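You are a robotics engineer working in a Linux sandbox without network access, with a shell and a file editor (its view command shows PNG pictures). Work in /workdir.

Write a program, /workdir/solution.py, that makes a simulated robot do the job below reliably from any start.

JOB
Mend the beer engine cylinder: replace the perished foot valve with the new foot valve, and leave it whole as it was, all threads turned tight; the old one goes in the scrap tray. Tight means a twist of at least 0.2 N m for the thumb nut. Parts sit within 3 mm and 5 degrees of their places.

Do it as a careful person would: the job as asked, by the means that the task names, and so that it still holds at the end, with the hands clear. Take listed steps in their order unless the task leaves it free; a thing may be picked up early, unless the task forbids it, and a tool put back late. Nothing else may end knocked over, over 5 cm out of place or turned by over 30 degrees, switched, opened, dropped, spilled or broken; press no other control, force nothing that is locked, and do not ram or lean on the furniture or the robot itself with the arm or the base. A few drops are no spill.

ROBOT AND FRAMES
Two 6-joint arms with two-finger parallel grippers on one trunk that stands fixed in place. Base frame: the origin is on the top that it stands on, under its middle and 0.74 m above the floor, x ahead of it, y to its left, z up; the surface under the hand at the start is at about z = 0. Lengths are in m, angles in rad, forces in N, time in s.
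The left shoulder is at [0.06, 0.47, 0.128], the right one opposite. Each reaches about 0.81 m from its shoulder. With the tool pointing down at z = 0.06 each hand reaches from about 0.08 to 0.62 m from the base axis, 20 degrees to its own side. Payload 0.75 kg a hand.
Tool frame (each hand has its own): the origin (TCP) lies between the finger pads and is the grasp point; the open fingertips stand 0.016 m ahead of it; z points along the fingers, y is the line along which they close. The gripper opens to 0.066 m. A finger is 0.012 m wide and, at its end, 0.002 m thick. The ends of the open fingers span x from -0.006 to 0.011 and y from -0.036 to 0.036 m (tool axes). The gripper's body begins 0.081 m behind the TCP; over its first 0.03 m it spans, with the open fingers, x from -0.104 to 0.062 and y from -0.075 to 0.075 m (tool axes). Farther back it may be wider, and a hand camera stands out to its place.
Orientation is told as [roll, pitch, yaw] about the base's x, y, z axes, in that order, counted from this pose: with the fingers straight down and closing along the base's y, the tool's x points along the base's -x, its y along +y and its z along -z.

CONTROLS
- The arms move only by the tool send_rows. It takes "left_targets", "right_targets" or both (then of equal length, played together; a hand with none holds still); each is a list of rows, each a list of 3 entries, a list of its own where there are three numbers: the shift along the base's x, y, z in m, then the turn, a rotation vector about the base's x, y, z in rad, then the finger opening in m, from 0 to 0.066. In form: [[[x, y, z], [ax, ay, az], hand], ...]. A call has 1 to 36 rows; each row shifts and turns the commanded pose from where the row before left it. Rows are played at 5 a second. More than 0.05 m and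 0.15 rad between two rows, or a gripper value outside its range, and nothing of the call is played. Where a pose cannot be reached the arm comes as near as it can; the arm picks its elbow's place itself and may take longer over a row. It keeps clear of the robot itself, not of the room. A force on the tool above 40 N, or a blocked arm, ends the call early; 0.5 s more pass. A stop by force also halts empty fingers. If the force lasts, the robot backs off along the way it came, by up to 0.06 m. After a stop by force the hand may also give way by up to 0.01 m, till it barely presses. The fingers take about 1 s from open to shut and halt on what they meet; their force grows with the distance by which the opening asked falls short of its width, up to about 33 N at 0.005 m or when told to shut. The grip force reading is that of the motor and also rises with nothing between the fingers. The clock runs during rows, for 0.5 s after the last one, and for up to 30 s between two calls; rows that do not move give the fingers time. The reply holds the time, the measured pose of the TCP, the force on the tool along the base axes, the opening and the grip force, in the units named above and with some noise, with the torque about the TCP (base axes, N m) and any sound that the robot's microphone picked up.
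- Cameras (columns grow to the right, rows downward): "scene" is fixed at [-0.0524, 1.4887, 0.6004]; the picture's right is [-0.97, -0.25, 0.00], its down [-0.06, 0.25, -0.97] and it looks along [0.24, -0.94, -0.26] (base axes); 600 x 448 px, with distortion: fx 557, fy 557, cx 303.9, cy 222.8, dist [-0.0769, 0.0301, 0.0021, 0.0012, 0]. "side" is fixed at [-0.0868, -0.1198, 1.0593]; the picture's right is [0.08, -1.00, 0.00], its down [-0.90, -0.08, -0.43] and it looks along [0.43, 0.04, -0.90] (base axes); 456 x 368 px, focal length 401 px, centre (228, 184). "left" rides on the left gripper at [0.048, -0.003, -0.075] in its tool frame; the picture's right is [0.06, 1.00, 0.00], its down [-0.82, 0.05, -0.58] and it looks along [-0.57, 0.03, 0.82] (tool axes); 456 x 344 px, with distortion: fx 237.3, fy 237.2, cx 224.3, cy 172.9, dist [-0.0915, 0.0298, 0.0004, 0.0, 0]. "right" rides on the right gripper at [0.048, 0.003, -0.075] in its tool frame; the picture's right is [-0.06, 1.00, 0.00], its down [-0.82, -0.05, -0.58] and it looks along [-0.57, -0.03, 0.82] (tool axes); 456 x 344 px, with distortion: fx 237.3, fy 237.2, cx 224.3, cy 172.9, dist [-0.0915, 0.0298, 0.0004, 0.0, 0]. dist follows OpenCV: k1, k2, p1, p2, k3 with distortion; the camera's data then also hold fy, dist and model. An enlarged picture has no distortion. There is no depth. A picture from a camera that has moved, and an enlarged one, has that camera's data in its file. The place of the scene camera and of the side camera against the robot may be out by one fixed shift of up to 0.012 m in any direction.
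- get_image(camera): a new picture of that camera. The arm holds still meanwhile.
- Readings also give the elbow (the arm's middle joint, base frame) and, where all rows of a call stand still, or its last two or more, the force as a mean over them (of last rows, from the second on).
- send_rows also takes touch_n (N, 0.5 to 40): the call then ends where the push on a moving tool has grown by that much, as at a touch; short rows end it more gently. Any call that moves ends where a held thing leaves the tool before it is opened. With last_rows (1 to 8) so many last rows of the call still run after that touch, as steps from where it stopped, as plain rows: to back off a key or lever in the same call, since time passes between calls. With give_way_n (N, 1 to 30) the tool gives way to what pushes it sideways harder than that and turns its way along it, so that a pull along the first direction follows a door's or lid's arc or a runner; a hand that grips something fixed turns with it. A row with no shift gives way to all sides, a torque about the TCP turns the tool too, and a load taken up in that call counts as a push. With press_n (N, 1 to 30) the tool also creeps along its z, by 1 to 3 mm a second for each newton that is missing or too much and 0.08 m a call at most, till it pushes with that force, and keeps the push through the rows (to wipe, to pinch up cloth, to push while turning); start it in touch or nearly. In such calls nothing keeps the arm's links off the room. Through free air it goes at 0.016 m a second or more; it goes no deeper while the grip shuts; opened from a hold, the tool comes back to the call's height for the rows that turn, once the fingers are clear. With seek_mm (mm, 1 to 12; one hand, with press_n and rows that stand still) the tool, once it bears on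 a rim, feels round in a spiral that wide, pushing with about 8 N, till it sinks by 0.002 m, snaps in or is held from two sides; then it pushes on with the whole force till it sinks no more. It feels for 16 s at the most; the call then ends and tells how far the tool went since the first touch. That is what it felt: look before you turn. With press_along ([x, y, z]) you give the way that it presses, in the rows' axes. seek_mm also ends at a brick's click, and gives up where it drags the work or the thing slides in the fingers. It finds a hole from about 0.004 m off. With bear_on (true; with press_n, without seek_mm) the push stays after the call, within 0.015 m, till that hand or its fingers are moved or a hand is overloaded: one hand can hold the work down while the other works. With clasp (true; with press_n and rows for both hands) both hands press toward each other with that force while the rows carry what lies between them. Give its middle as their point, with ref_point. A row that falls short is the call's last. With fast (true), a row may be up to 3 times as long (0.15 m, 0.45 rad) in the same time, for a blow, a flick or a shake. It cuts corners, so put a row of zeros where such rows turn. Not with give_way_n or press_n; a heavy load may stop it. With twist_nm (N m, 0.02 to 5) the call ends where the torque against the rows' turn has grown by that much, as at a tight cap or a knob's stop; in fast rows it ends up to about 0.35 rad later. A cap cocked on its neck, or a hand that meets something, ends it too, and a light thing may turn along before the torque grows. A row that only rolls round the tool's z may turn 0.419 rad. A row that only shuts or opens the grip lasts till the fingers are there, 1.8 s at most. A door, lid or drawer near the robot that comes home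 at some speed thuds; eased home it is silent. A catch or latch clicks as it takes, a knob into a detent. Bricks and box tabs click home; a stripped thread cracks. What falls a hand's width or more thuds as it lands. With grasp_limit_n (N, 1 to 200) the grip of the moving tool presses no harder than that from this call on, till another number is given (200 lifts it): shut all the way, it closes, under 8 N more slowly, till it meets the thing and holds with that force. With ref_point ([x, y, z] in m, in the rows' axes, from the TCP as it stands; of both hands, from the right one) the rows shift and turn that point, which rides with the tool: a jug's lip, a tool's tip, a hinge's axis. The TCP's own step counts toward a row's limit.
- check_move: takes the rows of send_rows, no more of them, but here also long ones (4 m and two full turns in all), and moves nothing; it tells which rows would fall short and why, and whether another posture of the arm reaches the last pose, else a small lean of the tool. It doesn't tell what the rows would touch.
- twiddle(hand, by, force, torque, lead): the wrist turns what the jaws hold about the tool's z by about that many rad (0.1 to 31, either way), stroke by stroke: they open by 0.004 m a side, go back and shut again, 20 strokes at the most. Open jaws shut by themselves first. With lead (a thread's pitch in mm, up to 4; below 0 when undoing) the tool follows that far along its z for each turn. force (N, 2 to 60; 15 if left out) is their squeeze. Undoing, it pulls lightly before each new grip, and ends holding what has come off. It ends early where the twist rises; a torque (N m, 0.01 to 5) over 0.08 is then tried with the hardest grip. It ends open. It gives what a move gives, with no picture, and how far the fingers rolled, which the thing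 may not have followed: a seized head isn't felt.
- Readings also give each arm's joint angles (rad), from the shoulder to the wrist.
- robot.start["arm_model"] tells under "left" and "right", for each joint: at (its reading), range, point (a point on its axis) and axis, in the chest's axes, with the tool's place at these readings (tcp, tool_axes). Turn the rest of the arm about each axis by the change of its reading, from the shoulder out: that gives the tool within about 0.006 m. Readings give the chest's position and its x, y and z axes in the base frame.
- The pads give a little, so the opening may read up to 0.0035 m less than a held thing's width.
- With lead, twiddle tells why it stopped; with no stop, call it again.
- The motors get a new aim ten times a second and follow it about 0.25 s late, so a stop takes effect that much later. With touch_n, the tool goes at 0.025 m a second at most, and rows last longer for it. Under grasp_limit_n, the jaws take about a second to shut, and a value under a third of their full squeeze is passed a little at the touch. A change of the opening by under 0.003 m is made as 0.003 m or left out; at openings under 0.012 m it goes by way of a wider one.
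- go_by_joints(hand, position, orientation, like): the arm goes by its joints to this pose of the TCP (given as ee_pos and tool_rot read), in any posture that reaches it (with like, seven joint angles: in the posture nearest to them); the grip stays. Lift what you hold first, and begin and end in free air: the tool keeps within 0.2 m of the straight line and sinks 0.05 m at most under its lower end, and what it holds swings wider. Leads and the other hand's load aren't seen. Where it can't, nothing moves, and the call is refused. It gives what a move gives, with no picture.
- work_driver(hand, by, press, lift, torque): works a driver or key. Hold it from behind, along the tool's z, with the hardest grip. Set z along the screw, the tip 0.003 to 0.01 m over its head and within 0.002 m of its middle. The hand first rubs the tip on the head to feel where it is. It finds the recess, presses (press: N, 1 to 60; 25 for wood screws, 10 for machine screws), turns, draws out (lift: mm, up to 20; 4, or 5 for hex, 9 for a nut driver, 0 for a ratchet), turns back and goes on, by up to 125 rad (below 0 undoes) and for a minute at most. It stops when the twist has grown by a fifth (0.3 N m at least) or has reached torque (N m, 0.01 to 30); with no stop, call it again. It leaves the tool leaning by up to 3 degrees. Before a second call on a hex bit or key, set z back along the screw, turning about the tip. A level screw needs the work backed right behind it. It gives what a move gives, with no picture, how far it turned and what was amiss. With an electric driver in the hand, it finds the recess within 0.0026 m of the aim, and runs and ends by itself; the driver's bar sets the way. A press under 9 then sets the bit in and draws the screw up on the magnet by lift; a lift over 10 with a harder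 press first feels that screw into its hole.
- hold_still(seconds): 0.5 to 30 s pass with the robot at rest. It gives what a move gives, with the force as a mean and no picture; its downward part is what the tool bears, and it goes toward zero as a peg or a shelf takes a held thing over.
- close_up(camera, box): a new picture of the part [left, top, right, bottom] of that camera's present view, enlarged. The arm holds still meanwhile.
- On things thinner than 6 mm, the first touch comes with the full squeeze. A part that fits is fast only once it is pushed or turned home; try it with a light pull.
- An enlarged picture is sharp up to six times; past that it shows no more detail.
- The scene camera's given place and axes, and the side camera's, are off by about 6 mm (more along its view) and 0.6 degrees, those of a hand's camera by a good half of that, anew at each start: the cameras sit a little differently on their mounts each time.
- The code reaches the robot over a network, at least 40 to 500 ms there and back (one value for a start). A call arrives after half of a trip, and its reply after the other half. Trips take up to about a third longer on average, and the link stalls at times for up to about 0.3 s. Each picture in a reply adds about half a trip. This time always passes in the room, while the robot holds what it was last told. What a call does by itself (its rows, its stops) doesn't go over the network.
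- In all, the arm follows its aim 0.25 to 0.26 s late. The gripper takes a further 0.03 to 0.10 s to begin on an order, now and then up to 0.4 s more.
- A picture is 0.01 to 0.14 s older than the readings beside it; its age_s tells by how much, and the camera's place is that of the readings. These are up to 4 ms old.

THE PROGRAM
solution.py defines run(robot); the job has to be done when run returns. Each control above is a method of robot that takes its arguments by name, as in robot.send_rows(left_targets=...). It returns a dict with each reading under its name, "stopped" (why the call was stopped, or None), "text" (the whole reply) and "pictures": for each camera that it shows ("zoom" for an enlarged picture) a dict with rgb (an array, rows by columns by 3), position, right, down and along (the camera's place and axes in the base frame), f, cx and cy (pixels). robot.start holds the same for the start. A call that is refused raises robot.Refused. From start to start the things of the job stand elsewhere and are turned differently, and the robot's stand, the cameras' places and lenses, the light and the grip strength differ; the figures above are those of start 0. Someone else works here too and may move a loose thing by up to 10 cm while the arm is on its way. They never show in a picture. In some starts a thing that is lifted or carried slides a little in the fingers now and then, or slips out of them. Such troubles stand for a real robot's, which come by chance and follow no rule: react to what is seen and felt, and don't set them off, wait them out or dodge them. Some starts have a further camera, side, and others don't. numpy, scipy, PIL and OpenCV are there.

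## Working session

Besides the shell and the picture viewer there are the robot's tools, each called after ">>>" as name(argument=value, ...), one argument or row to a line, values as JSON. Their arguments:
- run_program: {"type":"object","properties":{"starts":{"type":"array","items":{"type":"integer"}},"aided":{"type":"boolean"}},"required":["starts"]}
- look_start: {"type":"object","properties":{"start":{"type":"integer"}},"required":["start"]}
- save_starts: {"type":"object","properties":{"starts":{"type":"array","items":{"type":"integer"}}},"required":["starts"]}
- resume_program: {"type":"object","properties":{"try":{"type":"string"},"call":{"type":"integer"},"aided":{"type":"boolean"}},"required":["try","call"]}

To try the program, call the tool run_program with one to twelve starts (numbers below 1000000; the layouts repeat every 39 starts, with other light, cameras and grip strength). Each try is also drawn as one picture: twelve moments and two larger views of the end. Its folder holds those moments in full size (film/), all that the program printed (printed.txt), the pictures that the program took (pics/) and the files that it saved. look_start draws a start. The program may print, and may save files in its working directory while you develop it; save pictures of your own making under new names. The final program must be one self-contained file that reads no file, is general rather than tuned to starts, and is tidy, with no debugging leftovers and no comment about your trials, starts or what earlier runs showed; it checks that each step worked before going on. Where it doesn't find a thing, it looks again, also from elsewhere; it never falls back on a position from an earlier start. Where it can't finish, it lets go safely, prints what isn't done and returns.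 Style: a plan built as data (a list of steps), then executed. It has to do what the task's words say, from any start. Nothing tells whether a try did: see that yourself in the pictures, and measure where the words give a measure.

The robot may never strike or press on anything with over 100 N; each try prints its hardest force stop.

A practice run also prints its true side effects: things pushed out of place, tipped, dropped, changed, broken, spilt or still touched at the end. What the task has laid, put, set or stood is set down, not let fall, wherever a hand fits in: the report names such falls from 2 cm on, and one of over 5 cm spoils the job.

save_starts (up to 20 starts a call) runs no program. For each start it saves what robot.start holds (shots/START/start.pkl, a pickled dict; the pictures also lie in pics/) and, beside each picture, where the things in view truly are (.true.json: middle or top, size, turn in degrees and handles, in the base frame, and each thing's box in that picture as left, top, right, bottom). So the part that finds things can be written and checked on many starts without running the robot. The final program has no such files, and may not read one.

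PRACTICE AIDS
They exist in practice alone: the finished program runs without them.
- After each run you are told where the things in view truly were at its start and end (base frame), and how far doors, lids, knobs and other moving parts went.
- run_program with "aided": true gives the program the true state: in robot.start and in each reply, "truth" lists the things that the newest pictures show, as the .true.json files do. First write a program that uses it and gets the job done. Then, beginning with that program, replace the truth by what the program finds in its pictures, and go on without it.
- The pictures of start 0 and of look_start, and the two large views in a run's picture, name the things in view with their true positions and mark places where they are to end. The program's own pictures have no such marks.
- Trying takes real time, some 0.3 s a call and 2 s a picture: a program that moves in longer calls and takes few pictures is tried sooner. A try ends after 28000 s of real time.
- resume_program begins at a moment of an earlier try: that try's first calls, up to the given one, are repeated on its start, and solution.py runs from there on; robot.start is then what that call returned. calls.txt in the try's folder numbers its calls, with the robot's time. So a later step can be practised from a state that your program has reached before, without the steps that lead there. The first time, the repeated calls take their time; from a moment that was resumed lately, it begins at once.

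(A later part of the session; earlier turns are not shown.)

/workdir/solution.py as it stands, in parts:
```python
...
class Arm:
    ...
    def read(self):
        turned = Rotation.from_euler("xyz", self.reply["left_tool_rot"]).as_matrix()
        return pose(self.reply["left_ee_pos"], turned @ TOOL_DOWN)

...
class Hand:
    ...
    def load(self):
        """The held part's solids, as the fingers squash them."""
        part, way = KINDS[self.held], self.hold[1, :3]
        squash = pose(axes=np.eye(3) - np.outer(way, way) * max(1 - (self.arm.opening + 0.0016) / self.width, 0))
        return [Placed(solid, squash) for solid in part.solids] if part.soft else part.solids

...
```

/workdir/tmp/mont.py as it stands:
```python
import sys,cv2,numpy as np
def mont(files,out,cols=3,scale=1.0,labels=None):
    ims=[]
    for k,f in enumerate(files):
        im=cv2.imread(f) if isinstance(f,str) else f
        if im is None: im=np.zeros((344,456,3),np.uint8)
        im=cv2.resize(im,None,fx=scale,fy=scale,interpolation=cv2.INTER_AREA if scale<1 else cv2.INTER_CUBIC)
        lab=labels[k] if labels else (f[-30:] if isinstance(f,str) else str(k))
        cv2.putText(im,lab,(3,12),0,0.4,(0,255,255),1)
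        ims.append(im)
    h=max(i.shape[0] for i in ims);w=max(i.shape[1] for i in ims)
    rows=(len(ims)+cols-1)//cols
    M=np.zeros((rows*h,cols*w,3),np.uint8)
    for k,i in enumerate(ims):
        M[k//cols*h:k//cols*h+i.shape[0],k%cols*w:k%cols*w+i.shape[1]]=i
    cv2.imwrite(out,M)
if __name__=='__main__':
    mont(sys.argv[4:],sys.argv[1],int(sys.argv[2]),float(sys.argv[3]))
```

View /workdir/runs/083_start475/film.png

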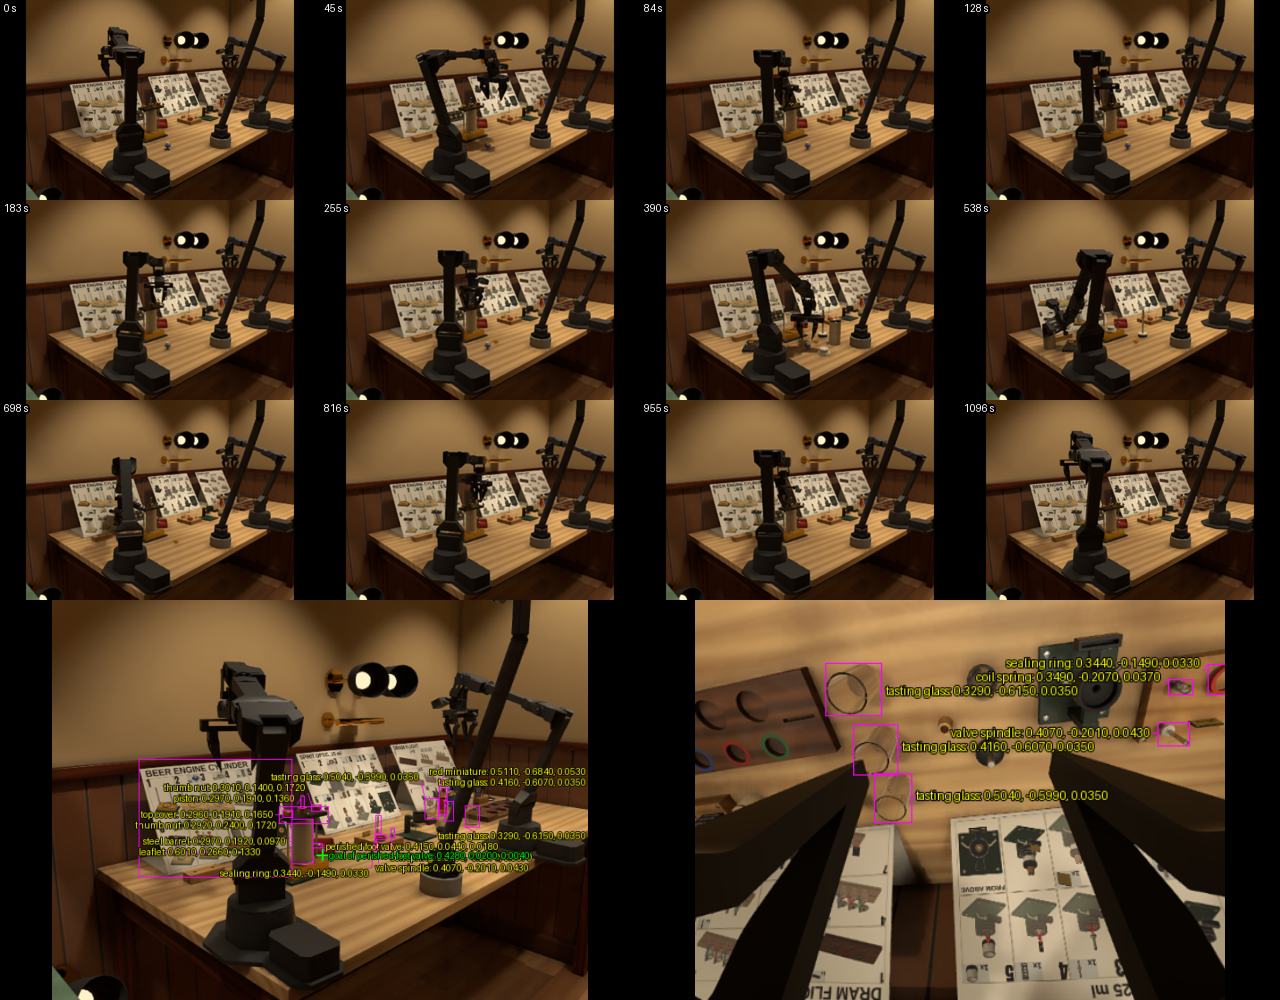

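View /workdir/runs/083_start478/film.png

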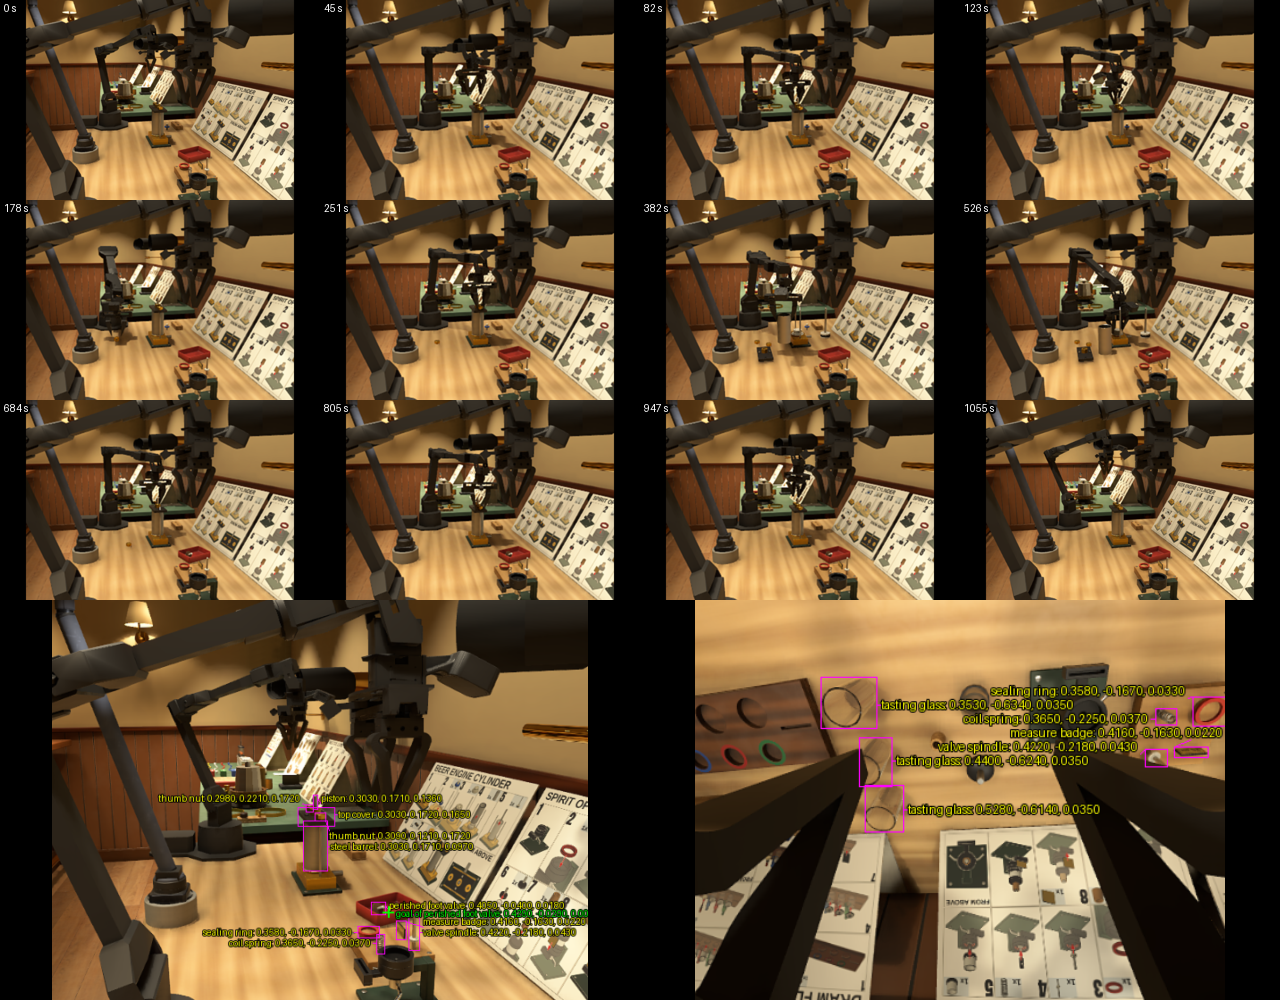

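```bash
cd /workdir && python3 - <<'E'
import sys,glob,json,re,numpy as np
sys.path.insert(0,'tmp')
from mont import mont
files=[]
for run,seat,t0,t1 in (('083_start475',(0.297,0.19,0.047),470,620),('083_start478',(0.303,0.171,0.047),480,620)):
    c=[]
    for f in sorted(glob.glob(f'runs/{run}/pics/*_zoom.png')):
        n=int(re.search(r'/(\d+)_zoom',f)[1])
        if not 340<n<520: continue
        j=json.load(open(f[:-3]+'json')); d=np.array(seat)-j['position']
        z=d@j['along']; u=j['cx']+j['f']*(d@j['right'])/z; v=j['cy']+j['f']*(d@j['down'])/z
        if z>0 and 60<u<400 and 40<v<310: c.append(f)
    print(run,len(c)); files+=[c[int(i)] for i in np.linspace(0,len(c)-1,10)]
mont(files,'tmp/m.png',5,0.55)
E
python3 - <<'E'
import ast,re
s=open('/workdir/solution.py').read(); t=ast.parse(s)
defs=[n.name for n in ast.walk(t) if isinstance(n,(ast.FunctionDef,ast.ClassDef))]
print('unused',[d for d in defs if not d.startswith('__') and len(re.findall(r'\b'+d+r'\b',s))<2])
print('leftovers',re.findall(r'\bopen\(|pickle|dev_|#D|#F|["\']truth|imwrite|(?<![.\w])log\(',s))
E
cmp solution.py old/final_083.py && echo final in place
```

```text
083_start475 15
083_start478 15
unused []
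leftovers []
final in place
```

View /workdir/tmp/m.png

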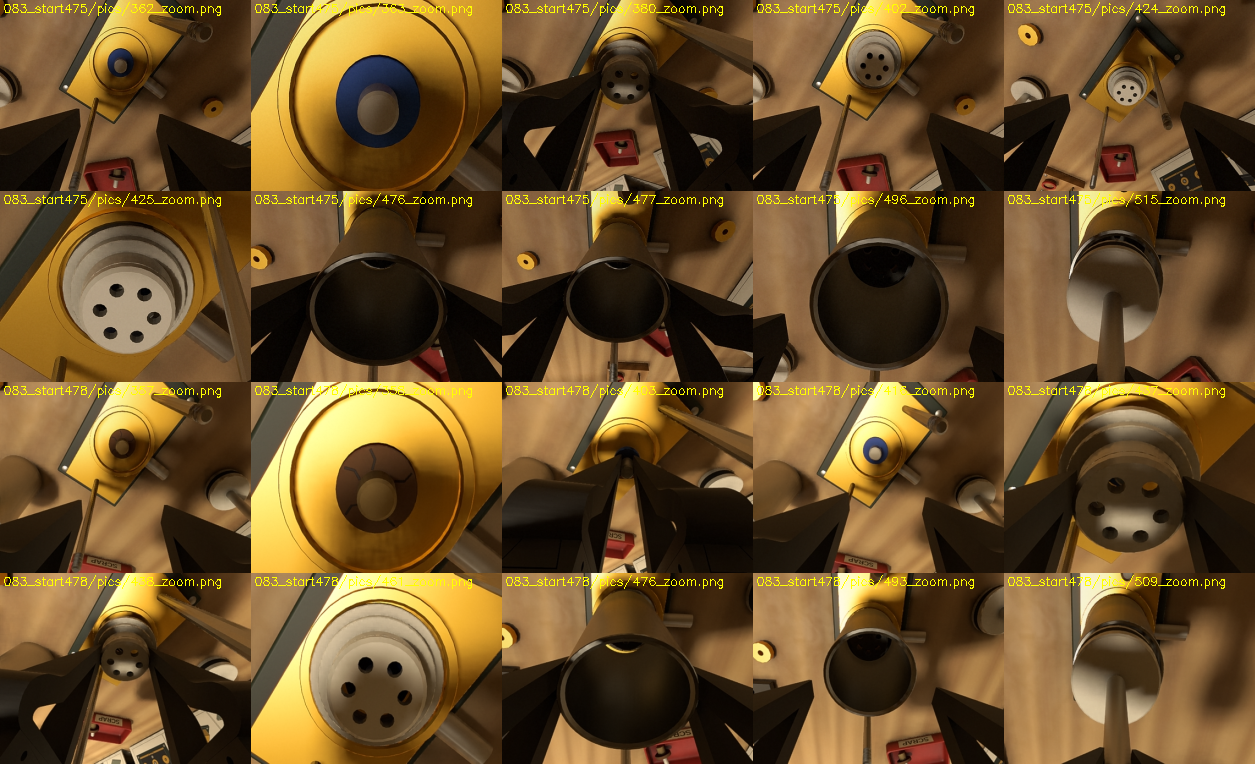

